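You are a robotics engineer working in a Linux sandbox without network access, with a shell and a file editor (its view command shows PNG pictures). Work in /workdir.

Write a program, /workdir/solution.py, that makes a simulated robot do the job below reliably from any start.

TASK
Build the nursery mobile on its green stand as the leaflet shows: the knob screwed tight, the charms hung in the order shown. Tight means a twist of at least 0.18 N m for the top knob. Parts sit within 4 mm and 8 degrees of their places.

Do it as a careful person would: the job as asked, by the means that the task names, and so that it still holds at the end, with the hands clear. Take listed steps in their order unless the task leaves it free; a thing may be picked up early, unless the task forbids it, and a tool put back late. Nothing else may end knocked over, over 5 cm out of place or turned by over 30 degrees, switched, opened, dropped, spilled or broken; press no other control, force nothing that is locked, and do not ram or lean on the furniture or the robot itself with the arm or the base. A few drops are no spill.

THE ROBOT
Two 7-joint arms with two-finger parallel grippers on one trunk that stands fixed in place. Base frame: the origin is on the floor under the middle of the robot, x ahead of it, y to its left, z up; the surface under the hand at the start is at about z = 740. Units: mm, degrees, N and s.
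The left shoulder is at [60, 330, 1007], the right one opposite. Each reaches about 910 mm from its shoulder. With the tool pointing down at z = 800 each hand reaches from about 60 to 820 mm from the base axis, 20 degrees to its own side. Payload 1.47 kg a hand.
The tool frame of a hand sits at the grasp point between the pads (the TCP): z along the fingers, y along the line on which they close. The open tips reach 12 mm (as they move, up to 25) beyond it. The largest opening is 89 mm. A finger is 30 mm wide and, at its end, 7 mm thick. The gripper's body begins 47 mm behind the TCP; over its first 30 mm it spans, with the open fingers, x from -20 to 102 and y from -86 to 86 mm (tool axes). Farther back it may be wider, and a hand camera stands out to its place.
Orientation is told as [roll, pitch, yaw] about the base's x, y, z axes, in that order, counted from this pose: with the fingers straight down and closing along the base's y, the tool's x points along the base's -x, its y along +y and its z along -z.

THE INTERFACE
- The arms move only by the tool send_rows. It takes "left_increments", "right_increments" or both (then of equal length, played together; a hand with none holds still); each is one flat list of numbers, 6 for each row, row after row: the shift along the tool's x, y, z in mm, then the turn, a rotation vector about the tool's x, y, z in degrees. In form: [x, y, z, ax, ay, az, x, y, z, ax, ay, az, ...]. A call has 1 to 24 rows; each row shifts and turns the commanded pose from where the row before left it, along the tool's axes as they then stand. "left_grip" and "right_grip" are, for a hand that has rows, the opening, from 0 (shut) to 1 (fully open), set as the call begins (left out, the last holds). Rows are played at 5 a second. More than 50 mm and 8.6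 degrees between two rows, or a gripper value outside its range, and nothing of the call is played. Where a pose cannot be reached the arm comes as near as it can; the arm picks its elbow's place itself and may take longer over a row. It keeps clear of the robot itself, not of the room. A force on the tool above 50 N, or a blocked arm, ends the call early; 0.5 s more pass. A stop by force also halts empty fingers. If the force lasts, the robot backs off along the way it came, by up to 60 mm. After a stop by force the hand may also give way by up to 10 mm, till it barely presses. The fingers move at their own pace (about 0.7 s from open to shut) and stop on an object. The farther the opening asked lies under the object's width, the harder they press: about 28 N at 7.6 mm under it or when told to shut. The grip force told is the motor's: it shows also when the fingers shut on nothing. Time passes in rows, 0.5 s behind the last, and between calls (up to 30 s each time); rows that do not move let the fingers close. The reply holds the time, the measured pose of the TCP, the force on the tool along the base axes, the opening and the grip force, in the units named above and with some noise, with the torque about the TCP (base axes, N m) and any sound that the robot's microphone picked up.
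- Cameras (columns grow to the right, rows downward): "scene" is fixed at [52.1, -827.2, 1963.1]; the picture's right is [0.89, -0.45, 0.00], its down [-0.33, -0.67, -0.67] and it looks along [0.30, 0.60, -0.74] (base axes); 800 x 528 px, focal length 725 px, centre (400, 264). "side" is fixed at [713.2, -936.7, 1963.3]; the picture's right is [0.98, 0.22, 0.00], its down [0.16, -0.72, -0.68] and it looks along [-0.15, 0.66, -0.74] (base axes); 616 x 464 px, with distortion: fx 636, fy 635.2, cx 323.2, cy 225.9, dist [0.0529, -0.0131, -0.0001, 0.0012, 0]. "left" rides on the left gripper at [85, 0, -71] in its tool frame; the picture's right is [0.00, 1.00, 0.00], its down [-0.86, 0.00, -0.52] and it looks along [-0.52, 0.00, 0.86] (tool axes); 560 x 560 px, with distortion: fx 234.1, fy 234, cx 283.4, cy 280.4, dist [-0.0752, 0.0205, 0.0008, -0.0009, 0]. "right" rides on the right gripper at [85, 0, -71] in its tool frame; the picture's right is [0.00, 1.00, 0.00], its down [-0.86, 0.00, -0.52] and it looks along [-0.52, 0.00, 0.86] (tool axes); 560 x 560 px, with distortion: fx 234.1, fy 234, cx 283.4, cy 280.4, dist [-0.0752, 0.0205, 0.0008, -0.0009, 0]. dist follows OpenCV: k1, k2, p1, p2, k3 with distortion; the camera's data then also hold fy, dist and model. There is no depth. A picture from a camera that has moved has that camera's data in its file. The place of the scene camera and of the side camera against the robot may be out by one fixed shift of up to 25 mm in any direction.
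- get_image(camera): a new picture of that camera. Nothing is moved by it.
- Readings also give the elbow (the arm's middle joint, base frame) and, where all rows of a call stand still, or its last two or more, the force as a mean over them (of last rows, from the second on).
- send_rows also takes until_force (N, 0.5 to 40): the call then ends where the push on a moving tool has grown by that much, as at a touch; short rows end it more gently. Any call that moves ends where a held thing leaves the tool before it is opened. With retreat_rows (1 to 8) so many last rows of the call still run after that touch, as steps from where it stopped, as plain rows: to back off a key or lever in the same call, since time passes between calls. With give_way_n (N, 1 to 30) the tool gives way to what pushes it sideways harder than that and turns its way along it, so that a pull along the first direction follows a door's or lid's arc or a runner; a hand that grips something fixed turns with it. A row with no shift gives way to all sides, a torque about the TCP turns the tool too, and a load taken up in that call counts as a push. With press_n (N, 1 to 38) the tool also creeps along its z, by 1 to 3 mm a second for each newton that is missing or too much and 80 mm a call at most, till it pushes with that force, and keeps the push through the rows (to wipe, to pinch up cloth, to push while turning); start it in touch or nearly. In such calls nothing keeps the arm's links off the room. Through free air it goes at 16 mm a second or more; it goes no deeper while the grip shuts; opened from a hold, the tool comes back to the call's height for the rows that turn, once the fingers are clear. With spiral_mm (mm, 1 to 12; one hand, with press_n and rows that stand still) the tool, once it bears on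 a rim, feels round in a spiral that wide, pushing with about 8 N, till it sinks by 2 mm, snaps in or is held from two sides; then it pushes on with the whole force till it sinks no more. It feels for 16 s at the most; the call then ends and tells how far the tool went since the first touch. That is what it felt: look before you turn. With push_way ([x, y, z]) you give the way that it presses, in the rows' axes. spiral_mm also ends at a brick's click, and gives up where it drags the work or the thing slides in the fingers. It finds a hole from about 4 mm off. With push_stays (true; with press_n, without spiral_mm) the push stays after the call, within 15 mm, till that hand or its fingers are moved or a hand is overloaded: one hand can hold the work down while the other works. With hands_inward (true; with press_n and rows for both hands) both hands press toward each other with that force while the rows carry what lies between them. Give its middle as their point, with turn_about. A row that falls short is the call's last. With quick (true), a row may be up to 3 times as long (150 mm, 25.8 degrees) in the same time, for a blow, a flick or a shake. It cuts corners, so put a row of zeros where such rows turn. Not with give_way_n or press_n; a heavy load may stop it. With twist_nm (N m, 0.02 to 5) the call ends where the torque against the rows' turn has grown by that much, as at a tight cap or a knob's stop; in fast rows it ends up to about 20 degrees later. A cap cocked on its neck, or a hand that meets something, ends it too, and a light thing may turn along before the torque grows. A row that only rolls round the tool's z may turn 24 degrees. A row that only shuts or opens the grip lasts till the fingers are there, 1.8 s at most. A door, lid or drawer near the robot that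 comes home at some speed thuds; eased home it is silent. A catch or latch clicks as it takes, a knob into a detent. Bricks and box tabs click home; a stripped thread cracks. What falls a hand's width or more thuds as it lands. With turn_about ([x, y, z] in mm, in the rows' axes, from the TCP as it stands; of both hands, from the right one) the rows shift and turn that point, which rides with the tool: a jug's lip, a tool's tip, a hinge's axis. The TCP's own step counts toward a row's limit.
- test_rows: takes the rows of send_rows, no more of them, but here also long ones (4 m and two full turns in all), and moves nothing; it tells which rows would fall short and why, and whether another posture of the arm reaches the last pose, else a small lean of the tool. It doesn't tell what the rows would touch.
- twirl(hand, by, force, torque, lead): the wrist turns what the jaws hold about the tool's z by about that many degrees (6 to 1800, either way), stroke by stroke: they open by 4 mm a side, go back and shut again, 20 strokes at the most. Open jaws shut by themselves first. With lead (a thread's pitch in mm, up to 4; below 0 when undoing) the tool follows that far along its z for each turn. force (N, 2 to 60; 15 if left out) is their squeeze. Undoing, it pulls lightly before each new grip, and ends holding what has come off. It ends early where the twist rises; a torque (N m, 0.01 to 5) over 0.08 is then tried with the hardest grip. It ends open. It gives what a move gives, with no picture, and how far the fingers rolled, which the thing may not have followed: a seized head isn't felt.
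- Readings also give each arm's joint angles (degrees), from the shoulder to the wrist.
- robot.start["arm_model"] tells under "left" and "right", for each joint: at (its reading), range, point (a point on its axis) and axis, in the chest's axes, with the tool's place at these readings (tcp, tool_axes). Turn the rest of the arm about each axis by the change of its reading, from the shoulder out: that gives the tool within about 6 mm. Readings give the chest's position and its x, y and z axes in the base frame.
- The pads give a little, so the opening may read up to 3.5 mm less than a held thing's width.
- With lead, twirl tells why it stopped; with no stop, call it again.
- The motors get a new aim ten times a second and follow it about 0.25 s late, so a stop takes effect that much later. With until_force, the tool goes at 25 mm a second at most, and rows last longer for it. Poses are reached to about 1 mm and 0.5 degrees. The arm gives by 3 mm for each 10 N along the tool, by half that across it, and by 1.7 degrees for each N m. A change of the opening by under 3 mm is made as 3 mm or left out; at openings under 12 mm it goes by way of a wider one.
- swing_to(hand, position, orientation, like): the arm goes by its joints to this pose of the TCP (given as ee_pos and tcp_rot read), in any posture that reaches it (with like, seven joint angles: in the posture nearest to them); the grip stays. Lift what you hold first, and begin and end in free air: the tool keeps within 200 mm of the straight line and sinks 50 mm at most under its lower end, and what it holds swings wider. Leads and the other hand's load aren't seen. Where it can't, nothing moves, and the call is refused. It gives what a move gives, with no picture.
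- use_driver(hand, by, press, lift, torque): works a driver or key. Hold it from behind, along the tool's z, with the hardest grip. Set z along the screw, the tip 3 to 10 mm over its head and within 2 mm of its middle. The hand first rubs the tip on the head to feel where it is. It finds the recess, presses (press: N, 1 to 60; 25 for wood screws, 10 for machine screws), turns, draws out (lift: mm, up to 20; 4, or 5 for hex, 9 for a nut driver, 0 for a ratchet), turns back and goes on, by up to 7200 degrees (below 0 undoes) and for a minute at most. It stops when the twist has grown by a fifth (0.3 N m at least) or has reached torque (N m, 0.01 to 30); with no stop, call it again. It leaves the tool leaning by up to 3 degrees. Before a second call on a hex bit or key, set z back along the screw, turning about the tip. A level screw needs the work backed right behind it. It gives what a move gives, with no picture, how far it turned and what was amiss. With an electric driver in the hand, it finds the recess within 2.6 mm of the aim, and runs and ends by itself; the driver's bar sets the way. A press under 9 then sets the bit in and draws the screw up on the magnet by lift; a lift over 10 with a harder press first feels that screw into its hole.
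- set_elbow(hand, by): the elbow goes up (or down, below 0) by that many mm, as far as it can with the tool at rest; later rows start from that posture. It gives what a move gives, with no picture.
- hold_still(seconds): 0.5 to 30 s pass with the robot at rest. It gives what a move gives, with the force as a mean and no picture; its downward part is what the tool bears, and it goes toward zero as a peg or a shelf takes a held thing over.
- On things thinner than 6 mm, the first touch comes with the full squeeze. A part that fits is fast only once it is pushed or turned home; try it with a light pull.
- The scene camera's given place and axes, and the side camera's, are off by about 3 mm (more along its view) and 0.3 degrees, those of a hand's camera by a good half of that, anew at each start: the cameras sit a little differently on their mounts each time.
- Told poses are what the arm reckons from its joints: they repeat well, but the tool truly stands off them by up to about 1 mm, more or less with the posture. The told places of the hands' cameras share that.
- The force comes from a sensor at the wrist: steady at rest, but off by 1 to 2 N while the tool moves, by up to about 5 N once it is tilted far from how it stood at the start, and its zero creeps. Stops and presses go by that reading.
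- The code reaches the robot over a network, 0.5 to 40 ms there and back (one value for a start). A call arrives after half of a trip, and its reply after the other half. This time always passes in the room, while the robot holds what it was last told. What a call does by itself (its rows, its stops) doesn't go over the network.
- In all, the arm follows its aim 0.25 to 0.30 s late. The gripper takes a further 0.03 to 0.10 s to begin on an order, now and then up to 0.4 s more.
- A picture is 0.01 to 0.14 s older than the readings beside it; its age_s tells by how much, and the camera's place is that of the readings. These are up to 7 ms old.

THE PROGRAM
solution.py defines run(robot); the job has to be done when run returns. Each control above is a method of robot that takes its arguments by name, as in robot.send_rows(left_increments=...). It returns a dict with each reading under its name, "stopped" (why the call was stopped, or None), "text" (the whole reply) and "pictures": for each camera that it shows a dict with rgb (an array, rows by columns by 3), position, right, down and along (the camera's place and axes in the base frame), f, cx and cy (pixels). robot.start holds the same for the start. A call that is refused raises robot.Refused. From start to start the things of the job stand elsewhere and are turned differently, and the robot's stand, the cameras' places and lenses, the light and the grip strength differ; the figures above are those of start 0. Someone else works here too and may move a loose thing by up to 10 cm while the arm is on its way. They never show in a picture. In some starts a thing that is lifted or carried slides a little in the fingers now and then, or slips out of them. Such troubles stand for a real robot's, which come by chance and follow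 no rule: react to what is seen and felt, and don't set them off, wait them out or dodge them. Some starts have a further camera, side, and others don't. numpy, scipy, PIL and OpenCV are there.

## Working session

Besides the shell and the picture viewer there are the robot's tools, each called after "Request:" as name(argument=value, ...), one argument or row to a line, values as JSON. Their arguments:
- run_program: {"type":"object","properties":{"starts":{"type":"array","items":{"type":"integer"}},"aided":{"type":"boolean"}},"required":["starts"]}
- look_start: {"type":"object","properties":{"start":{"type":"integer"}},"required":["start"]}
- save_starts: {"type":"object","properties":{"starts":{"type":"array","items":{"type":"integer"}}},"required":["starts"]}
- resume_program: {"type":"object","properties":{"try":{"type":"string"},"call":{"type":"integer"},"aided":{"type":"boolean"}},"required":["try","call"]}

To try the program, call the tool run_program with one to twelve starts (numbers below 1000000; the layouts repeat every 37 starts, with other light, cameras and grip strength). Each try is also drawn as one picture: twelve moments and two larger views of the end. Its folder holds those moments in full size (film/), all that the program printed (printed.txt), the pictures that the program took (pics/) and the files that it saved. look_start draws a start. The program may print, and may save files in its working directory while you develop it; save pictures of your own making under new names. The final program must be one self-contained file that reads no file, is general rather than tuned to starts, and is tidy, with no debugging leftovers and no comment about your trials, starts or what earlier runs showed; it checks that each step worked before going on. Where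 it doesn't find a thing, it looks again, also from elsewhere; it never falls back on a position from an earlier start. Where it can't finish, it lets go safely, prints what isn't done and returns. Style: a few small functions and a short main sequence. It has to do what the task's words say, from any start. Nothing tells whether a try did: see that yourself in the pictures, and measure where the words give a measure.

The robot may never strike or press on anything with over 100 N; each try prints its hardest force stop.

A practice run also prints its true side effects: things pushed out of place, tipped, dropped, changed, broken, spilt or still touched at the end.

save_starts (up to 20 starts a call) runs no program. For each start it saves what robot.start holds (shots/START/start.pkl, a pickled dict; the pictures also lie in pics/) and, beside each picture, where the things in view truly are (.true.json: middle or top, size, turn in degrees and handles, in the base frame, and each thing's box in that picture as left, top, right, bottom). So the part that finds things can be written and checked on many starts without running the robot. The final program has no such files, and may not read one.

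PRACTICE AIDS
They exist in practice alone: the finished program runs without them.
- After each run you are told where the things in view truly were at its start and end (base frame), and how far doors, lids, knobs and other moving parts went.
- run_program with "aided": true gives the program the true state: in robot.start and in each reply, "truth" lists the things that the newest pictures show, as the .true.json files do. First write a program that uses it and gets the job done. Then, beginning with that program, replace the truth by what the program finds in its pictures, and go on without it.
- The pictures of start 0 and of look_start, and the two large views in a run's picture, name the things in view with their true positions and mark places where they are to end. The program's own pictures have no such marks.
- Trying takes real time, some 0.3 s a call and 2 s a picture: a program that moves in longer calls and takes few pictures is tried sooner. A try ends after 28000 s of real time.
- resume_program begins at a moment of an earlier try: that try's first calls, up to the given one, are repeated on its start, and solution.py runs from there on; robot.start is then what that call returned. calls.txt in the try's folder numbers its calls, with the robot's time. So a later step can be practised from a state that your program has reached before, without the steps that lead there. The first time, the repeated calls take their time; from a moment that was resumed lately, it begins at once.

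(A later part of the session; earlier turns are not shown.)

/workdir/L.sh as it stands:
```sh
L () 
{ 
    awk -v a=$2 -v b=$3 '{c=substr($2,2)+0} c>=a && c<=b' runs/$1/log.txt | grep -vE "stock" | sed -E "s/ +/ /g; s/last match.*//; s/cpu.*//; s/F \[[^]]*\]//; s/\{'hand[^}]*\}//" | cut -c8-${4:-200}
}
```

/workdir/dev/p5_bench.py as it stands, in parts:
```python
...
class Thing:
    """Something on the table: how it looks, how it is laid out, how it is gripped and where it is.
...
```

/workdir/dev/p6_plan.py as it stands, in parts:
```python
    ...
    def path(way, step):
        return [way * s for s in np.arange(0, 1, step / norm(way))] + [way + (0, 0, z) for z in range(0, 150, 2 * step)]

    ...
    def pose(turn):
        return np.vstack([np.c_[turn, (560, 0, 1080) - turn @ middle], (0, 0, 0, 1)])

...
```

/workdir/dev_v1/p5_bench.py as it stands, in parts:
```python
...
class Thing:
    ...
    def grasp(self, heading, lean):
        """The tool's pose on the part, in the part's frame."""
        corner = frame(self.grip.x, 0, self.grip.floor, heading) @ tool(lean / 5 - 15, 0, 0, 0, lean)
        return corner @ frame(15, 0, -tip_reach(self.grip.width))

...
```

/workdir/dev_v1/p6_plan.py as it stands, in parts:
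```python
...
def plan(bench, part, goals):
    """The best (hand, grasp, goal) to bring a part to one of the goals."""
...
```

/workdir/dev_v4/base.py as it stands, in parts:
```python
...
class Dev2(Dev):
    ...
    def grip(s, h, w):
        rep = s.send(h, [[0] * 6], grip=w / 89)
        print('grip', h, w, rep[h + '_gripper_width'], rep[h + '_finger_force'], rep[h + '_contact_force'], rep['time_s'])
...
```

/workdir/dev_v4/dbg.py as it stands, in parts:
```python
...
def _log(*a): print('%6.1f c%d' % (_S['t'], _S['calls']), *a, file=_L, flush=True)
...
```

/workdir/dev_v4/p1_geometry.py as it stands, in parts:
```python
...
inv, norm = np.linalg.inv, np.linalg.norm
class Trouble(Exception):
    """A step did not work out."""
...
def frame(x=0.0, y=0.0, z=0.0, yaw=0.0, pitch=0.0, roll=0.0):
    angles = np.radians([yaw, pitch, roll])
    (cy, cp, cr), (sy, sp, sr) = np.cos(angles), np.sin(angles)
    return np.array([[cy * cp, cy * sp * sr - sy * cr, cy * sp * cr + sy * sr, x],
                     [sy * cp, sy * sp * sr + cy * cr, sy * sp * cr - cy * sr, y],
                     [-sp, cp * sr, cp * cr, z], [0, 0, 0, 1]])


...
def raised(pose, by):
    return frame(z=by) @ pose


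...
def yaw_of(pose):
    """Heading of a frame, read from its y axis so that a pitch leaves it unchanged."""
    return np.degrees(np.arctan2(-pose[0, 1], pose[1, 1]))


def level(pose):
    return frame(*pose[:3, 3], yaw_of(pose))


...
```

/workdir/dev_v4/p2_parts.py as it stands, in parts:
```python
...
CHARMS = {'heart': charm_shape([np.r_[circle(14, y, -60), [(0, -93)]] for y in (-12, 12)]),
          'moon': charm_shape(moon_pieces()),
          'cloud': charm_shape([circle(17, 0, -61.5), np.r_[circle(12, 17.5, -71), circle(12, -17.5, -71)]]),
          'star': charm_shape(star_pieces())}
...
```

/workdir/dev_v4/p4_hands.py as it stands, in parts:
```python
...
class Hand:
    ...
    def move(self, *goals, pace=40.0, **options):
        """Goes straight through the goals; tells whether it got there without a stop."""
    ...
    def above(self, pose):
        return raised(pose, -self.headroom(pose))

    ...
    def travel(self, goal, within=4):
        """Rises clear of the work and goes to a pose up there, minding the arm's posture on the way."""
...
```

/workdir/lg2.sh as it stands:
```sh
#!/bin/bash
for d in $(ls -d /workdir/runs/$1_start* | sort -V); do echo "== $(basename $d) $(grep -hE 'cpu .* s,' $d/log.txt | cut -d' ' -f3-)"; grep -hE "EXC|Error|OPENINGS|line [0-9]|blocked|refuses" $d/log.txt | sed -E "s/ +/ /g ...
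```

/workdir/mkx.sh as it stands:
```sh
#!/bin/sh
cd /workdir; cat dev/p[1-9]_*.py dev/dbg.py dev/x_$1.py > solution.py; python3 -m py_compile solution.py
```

```bash
cd /workdir && python3 - <<'E'
import sys; sys.path.insert(0,'dev'); from ed import sub
sub('p6',''' - SLACK * (not grasp.exact))))''',''')))''')
sub('p6','''SLACK = 0
''','')
sub('p4','''self.opening < min(self.grasp.width / 3, 4):''','''self.opening < min(self.grasp.width / 3, 4 if self.grasp.exact else 1):''')
sub('p6','''    for skew, aside in list(product((0, 20, -20), (0, 9, -9)))[1:]:
        if plan[1] is None:''','''    for skew, aside in product((0, 20, -20), (0, 9, -9)):
        if plan[1] is None and (skew or aside):''')
E
cat > dev/x_hard.py <<'E'

_fetch = fetch; _done = set(); _rng = np.random.default_rng()
def fetch(bench, part, goals):
    hand, goal = _fetch(bench, part, goals)
    if part not in _done and part.name in CHARMS:
        _done.add(part)
        if _rng.random() < 0.6:
            hand.move(raised(hand.pose, _rng.uniform(10, 90)) @ frame(pitch=_rng.uniform(-14, 5), yaw=_rng.uniform(-20, 20)), pace=10)
        else:
            at = level(bench.hub.pose) @ frame(yaw=_rng.choice([-135, -45, 135])) @ frame(_rng.uniform(75, 100))
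            p = frame(*at[:2, 3], 950, yaw_of(goal)) @ inv(hand.held)
            hand.travel(hand.above(p), within=40); hand.move(p, pace=10, until_force=4)
        part.last_seen = hand.pose[:3, 3]; hand.load = None; hand.grip(36); hand.grip(0)
        raise Trouble(f'FIXTURE {part.name}')
    return hand, goal
_pinches = Thing.pinches
def _p(self, pose, others=(), aside=0, skew=0):
    if aside or skew: _log('  TIER3', self.name, aside, skew)
    return _pinches(self, pose, others, aside, skew)
Thing.pinches = _p
E
./mkx.sh hard; . ./L.sh; L 038_start98 105 117 150; L 038_start98 455 470 150; L 038_start99 255 275 150; grep ELBOW runs/038_start100/log.txt | cut -c1-200
```

```text
c108 refit #19 arm score 0.93 [664.2 58.7 911.8 -66.9 3.4 3.5] d [ 0.7 1.1 -0.3 -0.8 3.6 3.2]
c108 plan arm [641.6 417.4 770. -2.6 -0. 0. ] left proper lean 0 twist -10 
c112 refit #20 arm score 0.75 [644.4 419.2 770. -3. -0. 0. ] d [ 2.8 1.9 0. -0.4 0. 0. ]
c116 refit #21 arm score 0.00 [644.4 419.7 770. -3.2 -0. 0. ] d [-0.1 0.5 0. -0.2 -0. 0. ]
c116 TROUBLE #21 ('the arm is not where it should be',) ['fetch', 'take', 'pick', 'sight'] 
c460 refit #71 hub score 0.88 [656.2 75.4 890. 19.4 -0. 0. ] d [ 0.1 0.5 0. -0.4 -0. 0. ]
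c460 refit #71 arm score 0.85 [649.9 92.7 912. 109.6 -0. -0. ] d [ 0.5 0.1 0. 0.2 -0. -0. ]
c464 load #72 moon w 15.7 sup 0.98 d [-0.1 0.1 -1.2 -0. 8.6 -0.1]
c468 send_rows right {'until_force': 3.5} [596.3 197.7 969.7]  w 15.7 J [ 44 34 3 84 -45 28 62] stopped in row 3 (right hand): the force on the
c468 TROUBLE #72 ('the right hand met something on its way',) ['hang_charms', 'hang_charm', 'thread_in', 'feel'] 
c260 refit #45 hub score 0.91 [576.8 -0. 889.8 12. -0.2 0.6] d [ 1.5 0.7 -0.4 0.2 0.2 0.9]
c263 load #46 knob w 27.5 sup 0.89 d [ 0.2 0.1 0.4 -0. -0. 0.3]
c265 load #47 knob w 27.5 sup 0.92 d [ 0. -0. 0. 0. 0. -0.1]
c271 send_rows left {'until_force': 3.5} [576.8 -0.4 960.2]  w 27.5 J [23 30 13 78 -6 73 73] stopped in row 5 (left hand): the force on the too
c271 lower -1.7
c273 TROUBLE #47 ('the thread of the knob has not caught',) ['build', 'start_knob'] 
   5.3 c3     ELBOW send_rows [55.8, 546.0, 1211.9] [  80  -54  -42  126  -33   98 -134] [367.9, 280.4, 1074.8] ['wake', 'grip', 'send']
```

Request:
run_program(
  starts=[52,56,60,61,65,69],
  aided=true,
)

```text
start 52: the program ran to its end; ended at 2041 s after 1212 calls; force stops 0; side effects: none; picture: runs/039_start52/film.png
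truly, at the start (base frame, mm): mobile stand middle [699.0, 125.0, 835.0], turned -108.0 degrees; mobile hub middle [591.0, 295.0, 751.0], turned -155.0 degrees; mobile arm middle [740.0, 548.0, 766.0], turned -20.0 degrees; mobile arm middle [723.0, 501.0, 766.0], turned -20.0 degrees; mobile arm middle [706.0, 453.0, 766.0], turned -20.0 degrees; mobile arm middle [689.0, 406.0, 766.0], turned -20.0 degrees; star charm middle [527.0, -166.0, 828.0], turned -72.0 degrees; cloud charm middle [486.0, -40.0, 832.0], turned -72.0 degrees; moon charm middle [547.0, -228.0, 827.0], turned -72.0 degrees; heart charm middle [507.0, -103.0, 827.0], turned -72.0 degrees; top knob middle [523.0, 68.0, 756.0], turned 40.0 degrees; charm stand middle [507.0, -137.0, 804.0], turned -162.0 degrees
truly, at the end (base frame, mm): mobile stand middle [666.0, 202.0, 835.0], turned -109.0 degrees; mobile hub middle [666.0, 202.0, 901.0], turned 37.0 degrees; mobile arm middle [621.0, 261.0, 908.0], turned 127.0 degrees; mobile arm middle [726.0, 247.0, 908.0], turned 38.0 degrees; mobile arm middle [607.0, 156.0, 908.0], turned -142.0 degrees; mobile arm middle [711.0, 142.0, 908.0], turned -53.0 degrees; star charm middle [874.0, 174.0, 748.0], turned 107.0 degrees; cloud charm middle [761.0, 275.0, 887.0], turned -52.0 degrees; moon charm middle [593.0, 298.0, 882.0], turned -52.0 degrees; heart charm middle [570.0, 129.0, 882.0], turned -52.0 degrees; top knob middle [666.0, 202.0, 935.0], turned 127.0 degrees; end knob middle [510.0, -626.0, 761.0], turned 28.0 degrees; knob rest middle [510.0, -660.0, 747.0], turned -90.0 degrees
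FIXTURE heart
FIXTURE moon
the moon has slipped out of the fingers
FIXTURE cloud
FIXTURE star
no hand can get at the star
the star is not to be seen
no hand can get at the star
no hand can get at the star
no hand can get at the star
no hand can get at the star
no hand can get at the star
no hand can get at the star
no hand can get at the star
not done: the star is not in its place

start 56: the program ran to its end; ended at 1568 s after 956 calls; force stops 0; side effects: none; picture: runs/039_start56/film.png
truly, at the start (base frame, mm): mobile stand middle [548.0, -71.0, 835.0], turned -54.0 degrees; mobile hub middle [433.0, 364.0, 751.0], turned 87.0 degrees; mobile arm middle [581.0, 392.0, 766.0], turned 1.0 degrees; mobile arm middle [582.0, 342.0, 766.0], turned 1.0 degrees; mobile arm middle [582.0, 292.0, 766.0], turned 1.0 degrees; mobile arm middle [583.0, 242.0, 766.0], turned 1.0 degrees; star charm middle [695.0, -398.0, 828.0], turned -72.0 degrees; cloud charm middle [653.0, -273.0, 832.0], turned -72.0 degrees; moon charm middle [716.0, -461.0, 827.0], turned -72.0 degrees; heart charm middle [674.0, -336.0, 827.0], turned -72.0 degrees; top knob middle [613.0, 130.0, 756.0], turned -20.0 degrees; end knob middle [460.0, -776.0, 761.0], turned 28.0 degrees; knob rest middle [460.0, -810.0, 747.0], turned -90.0 degrees; ribbon rod middle [575.0, -809.0, 766.0], turned 90.0 degrees; parts board middle [584.0, 317.0, 755.0], turned -89.0 degrees
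truly, at the end (base frame, mm): mobile stand middle [547.0, -71.0, 835.0], turned -55.0 degrees; mobile hub middle [548.0, -72.0, 901.0], turned 8.0 degrees; mobile arm middle [537.0, 2.0, 909.0], turned 98.0 degrees; mobile arm middle [622.0, -61.0, 908.0], turned 8.0 degrees; mobile arm middle [474.0, -85.0, 908.0], turned -169.0 degrees; mobile arm middle [558.0, -146.0, 908.0], turned -82.0 degrees; star charm middle [565.0, -192.0, 883.0], turned 99.0 degrees; cloud charm middle [666.0, -55.0, 887.0], turned -81.0 degrees; moon charm middle [531.0, 46.0, 882.0], turned -78.0 degrees; heart charm middle [430.0, -94.0, 882.0], turned 101.0 degrees; top knob middle [547.0, -71.0, 935.0], turned 25.0 degrees
FIXTURE heart
the right hand met something on its way
the heart is not where it should be
FIXTURE moon
FIXTURE cloud
FIXTURE star

start 60: the program ran to its end; ended at 1171 s after 722 calls; force stops 0; side effects: mobile heart on the floor; picture: runs/039_start60/film.png
truly, at the start (base frame, mm): mobile stand middle [541.0, -54.0, 835.0], turned -140.0 degrees; mobile hub middle [584.0, 125.0, 751.0], turned -110.0 degrees; mobile arm middle [584.0, 395.0, 766.0], turned -12.0 degrees; mobile arm middle [574.0, 346.0, 766.0], turned -12.0 degrees; mobile arm middle [563.0, 297.0, 766.0], turned -12.0 degrees; mobile arm middle [553.0, 248.0, 766.0], turned -12.0 degrees; star charm middle [622.0, -392.0, 828.0], turned -89.0 degrees; cloud charm middle [620.0, -260.0, 832.0], turned -89.0 degrees; moon charm middle [623.0, -457.0, 827.0], turned -89.0 degrees; heart charm middle [621.0, -326.0, 827.0], turned -89.0 degrees; top knob middle [703.0, -35.0, 756.0], turned -135.0 degrees; end knob middle [510.0, -776.0, 761.0], turned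 28.0 degrees; parts board middle [570.0, 321.0, 755.0], turned -102.0 degrees; knob rest middle [510.0, -810.0, 747.0], turned -90.0 degrees; ribbon rod middle [625.0, -809.0, 766.0], turned 90.0 degrees
truly, at the end (base frame, mm): mobile stand middle [541.0, -54.0, 835.0], turned -141.0 degrees; mobile hub middle [541.0, -55.0, 901.0], turned -177.0 degrees; mobile arm middle [536.0, 20.0, 908.0], turned 93.0 degrees; mobile arm middle [615.0, -50.0, 908.0], turned 4.0 degrees; mobile arm middle [466.0, -59.0, 908.0], turned -176.0 degrees; mobile arm middle [545.0, -129.0, 908.0], turned -87.0 degrees; star charm middle [622.0, -392.0, 828.0], turned -89.0 degrees; cloud charm middle [620.0, -260.0, 832.0], turned -89.0 degrees; moon charm middle [623.0, -457.0, 827.0], turned -89.0 degrees; heart charm middle [308.0, -469.0, 7.0], turned 153.0 degrees; top knob middle [541.0, -54.0, 935.0], turned -165.0 degrees; parts board middle [570.0, 321.0, 755.0], turned -102.0 degrees; charm stand middle [611.0, -359.0, 804.0], turned -179.0 degrees
FIXTURE heart
the heart is not to be seen
the heart is not to be seen
the heart is not to be seen
the heart is not to be seen
the heart is not to be seen
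the heart is not to be seen
the heart is not to be seen
the heart is not to be seen
the heart is not to be seen
not done: the heart is not in its place
not done: the moon is not in its place
not done: the cloud is not in its place
not done: the star is not in its place

start 61: the program ran to its end; ended at 1012 s after 646 calls; force stops 0; side effects: mobile heart on the floor; picture: runs/039_start61/film.png
truly, at the start (base frame, mm): mobile stand middle [656.0, 77.0, 835.0], turned 3.0 degrees; mobile hub middle [617.0, 274.0, 751.0], turned 74.0 degrees; mobile arm middle [705.0, 516.0, 766.0], turned -2.0 degrees; mobile arm middle [703.0, 466.0, 766.0], turned -2.0 degrees; mobile arm middle [701.0, 416.0, 766.0], turned -2.0 degrees; mobile arm middle [699.0, 366.0, 766.0], turned -2.0 degrees; star charm middle [569.0, -283.0, 828.0], turned -94.0 degrees; cloud charm middle [577.0, -151.0, 832.0], turned -94.0 degrees; moon charm middle [564.0, -348.0, 827.0], turned -94.0 degrees; heart charm middle [573.0, -217.0, 827.0], turned -94.0 degrees; top knob middle [539.0, 475.0, 756.0], turned -138.0 degrees; charm stand middle [561.0, -249.0, 804.0], turned 176.0 degrees
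truly, at the end (base frame, mm): mobile stand middle [656.0, 76.0, 835.0], turned 2.0 degrees; mobile hub middle [655.0, 77.0, 901.0], turned 25.0 degrees; mobile arm middle [623.0, 144.0, 908.0], turned 115.0 degrees; mobile arm middle [723.0, 109.0, 908.0], turned 26.0 degrees; mobile arm middle [588.0, 44.0, 908.0], turned -154.0 degrees; mobile arm middle [687.0, 9.0, 908.0], turned -65.0 degrees; star charm middle [569.0, -283.0, 828.0], turned -94.0 degrees; cloud charm middle [577.0, -151.0, 832.0], turned -94.0 degrees; moon charm middle [564.0, -348.0, 827.0], turned -94.0 degrees; heart charm middle [263.0, -56.0, 7.0], turned -25.0 degrees; top knob middle [656.0, 76.0, 935.0], turned -130.0 degrees
FIXTURE heart
the heart is not to be seen
the heart is not to be seen
the heart is not to be seen
the heart is not to be seen
the heart is not to be seen
the heart is not to be seen
the heart is not to be seen
the heart is not to be seen
the heart is not to be seen
not done: the heart is not in its place
not done: the moon is not in its place
not done: the cloud is not in its place
not done: the star is not in its place

start 65: the program ran to its end; ended at 1662 s after 1156 calls; force stops 0; side effects: none; picture: runs/039_start65/film.png
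truly, at the start (base frame, mm): mobile stand middle [536.0, -104.0, 835.0], turned 26.0 degrees; mobile hub middle [427.0, 60.0, 751.0], turned 99.0 degrees; mobile arm middle [625.0, 278.0, 766.0], turned 1.0 degrees; mobile arm middle [626.0, 228.0, 766.0], turned 1.0 degrees; mobile arm middle [627.0, 178.0, 766.0], turned 1.0 degrees; mobile arm middle [628.0, 128.0, 766.0], turned 1.0 degrees; star charm middle [570.0, -392.0, 828.0], turned -58.0 degrees; cloud charm middle [501.0, -279.0, 832.0], turned -58.0 degrees; moon charm middle [605.0, -447.0, 827.0], turned -58.0 degrees; heart charm middle [536.0, -335.0, 827.0], turned -58.0 degrees; top knob middle [606.0, 48.0, 756.0], turned 158.0 degrees; parts board middle [628.0, 203.0, 755.0], turned -89.0 degrees; charm stand middle [545.0, -369.0, 804.0], turned -148.0 degrees; nursery mobile leaflet middle [845.0, 212.0, 873.0], turned -94.0 degrees
truly, at the end (base frame, mm): mobile stand middle [440.0, -60.0, 835.0], turned 24.0 degrees; mobile hub middle [440.0, -61.0, 901.0], turned 0.0 degrees; mobile arm middle [441.0, 14.0, 908.0], turned 89.0 degrees; mobile arm middle [515.0, -60.0, 908.0], turned 1.0 degrees; mobile arm middle [365.0, -61.0, 908.0], turned -179.0 degrees; mobile arm middle [440.0, -135.0, 909.0], turned -90.0 degrees; star charm middle [571.0, -392.0, 828.0], turned -61.0 degrees; cloud charm middle [166.0, 78.0, 53.0], turned -126.0 degrees; moon charm middle [441.0, 59.0, 882.0], turned -91.0 degrees; heart charm middle [320.0, -62.0, 882.0], turned 91.0 degrees; top knob middle [440.0, -60.0, 935.0], turned -145.0 degrees; charm stand middle [545.0, -369.0, 804.0], turned -148.0 degrees
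FIXTURE heart
FIXTURE moon
FIXTURE cloud
the cloud is not to be seen
the cloud is not to be seen
the cloud is not to be seen
the cloud is not to be seen
the cloud is not to be seen
the cloud is not to be seen
the cloud is not to be seen
the cloud is not to be seen
the cloud is not to be seen
not done: the cloud is not in its place
not done: the star is not in its place

start 69: the program ran to its end; ended at 1463 s after 890 calls; force stops 0; side effects: mobile heart on the floor; picture: runs/039_start69/film.png
truly, at the start (base frame, mm): mobile stand middle [660.0, -36.0, 835.0], turned 113.0 degrees; mobile hub middle [507.0, 129.0, 751.0], turned -26.0 degrees; mobile arm middle [637.0, 300.0, 766.0], turned 10.0 degrees; mobile arm middle [646.0, 251.0, 766.0], turned 10.0 degrees; mobile arm middle [655.0, 202.0, 766.0], turned 10.0 degrees; mobile arm middle [664.0, 153.0, 766.0], turned 10.0 degrees; star charm middle [659.0, -346.0, 828.0], turned -109.0 degrees; cloud charm middle [702.0, -221.0, 832.0], turned -109.0 degrees; moon charm middle [637.0, -408.0, 827.0], turned -109.0 degrees; heart charm middle [680.0, -283.0, 827.0], turned -109.0 degrees; top knob middle [507.0, -67.0, 756.0], turned 142.0 degrees; end knob middle [510.0, -776.0, 761.0], turned 28.0 degrees; knob rest middle [510.0, -810.0, 747.0], turned -90.0 degrees; ribbon rod middle [625.0, -809.0, 766.0], turned 90.0 degrees
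truly, at the end (base frame, mm): mobile stand middle [546.0, -39.0, 835.0], turned 113.0 degrees; mobile hub middle [547.0, -39.0, 901.0], turned -77.0 degrees; mobile arm middle [529.0, 34.0, 908.0], turned 104.0 degrees; mobile arm middle [620.0, -23.0, 908.0], turned 13.0 degrees; mobile arm middle [474.0, -56.0, 908.0], turned -167.0 degrees; mobile arm middle [564.0, -112.0, 908.0], turned -76.0 degrees; star charm middle [659.0, -346.0, 828.0], turned -109.0 degrees; cloud charm middle [702.0, -221.0, 832.0], turned -109.0 degrees; moon charm middle [637.0, -408.0, 827.0], turned -109.0 degrees; heart charm middle [-78.0, -299.0, 37.0], turned 132.0 degrees; top knob middle [546.0, -39.0, 935.0], turned -118.0 degrees
the knob has slipped out of the fingers
the knob is not where it should be
FIXTURE heart
the heart is not where it should be
the left hand met something at the heart
the heart has slipped out of the fingers
the heart is not to be seen
the heart is not to be seen
the heart is not to be seen
the heart is not to be seen
the heart is not to be seen
the heart is not to be seen
not done: the heart is not in its place
not done: the moon is not in its place
not done: the cloud is not in its place
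not done: the star is not in its place
```

```bash
cd /workdir && ./lg2.sh 039; grep -c TIER3 runs/039_*/log.txt
```

```text
== 039_start52 cpu 312 s, 209 pictures, elbow y 434
 729.4 c405 send_rows left {'until_force': 3.5} [ 685.2 -150.6 786.5] F [-0.4, -0.2, -0.7] w 48.5 J [ 12 68 45 72 67 -6 -115] stopped in row 5 (left hand): the arm was blocked (forearm on something ou
== 039_start56 cpu 171 s, 146 pictures, elbow y 376
== 039_start60 cpu 111 s, 143 pictures, elbow y 395
== 039_start61 cpu 83 s, 138 pictures, elbow y 398
== 039_start65 cpu 128 s, 188 pictures, elbow y 355
== 039_start69 cpu 150 s, 171 pictures, elbow y 380
runs/039_start52/log.txt:64
runs/039_start56/log.txt:0
runs/039_start60/log.txt:0
runs/039_start61/log.txt:0
runs/039_start65/log.txt:3
runs/039_start69/log.txt:0
```

```bash
cd /workdir && ls && cat mk.sh lg2.sh L.sh && wc -l dev/p*.py && ./lg2.sh 039 | cut -c1-220 | head -80
```

```text
L.sh
__pycache__
dev
dev_v1
dev_v2
dev_v3
dev_v4
lg.sh
lg2.sh
mk.sh
mkx.sh
pics
runs
shots
solution.py
start0
tmp
#!/bin/sh
cd /workdir
cat dev/p[1-9]_*.py > solution.py
[ "$1" = final ] || cat dev/dbg.py >> solution.py
python3 -m py_compile solution.py && wc -l solution.py
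#!/bin/bash
for d in $(ls -d /workdir/runs/$1_start* | sort -V); do echo "== $(basename $d) $(grep -hE 'cpu .* s,' $d/log.txt | cut -d' ' -f3-)"; grep -hE "EXC|Error|OPENINGS|line [0-9]|blocked|refuses" $d/log.txt | sed -E "s/ +/ /g" | cut -c1-200 | head -4; done
L () 
{ 
    awk -v a=$2 -v b=$3 '{c=substr($2,2)+0} c>=a && c<=b' runs/$1/log.txt | grep -vE "stock" | sed -E "s/ +/ /g; s/last match.*//; s/cpu.*//; s/F \[[^]]*\]//; s/\{'hand[^}]*\}//" | cut -c8-${4:-200}
}
  208 dev/p1_geometry.py
  104 dev/p2_parts.py
  214 dev/p3_vision.py
  217 dev/p4_hands.py
  317 dev/p5_bench.py
  199 dev/p6_plan.py
  426 dev/p7_steps.py
 1685 total
== 039_start52 cpu 312 s, 209 pictures, elbow y 434
 729.4 c405 send_rows left {'until_force': 3.5} [ 685.2 -150.6 786.5] F [-0.4, -0.2, -0.7] w 48.5 J [ 12 68 45 72 67 -6 -115] stopped in row 5 (left hand): the arm was blocked (forearm on something ou
== 039_start56 cpu 171 s, 146 pictures, elbow y 376
== 039_start60 cpu 111 s, 143 pictures, elbow y 395
== 039_start61 cpu 83 s, 138 pictures, elbow y 398
== 039_start65 cpu 128 s, 188 pictures, elbow y 355
== 039_start69 cpu 150 s, 171 pictures, elbow y 380
```

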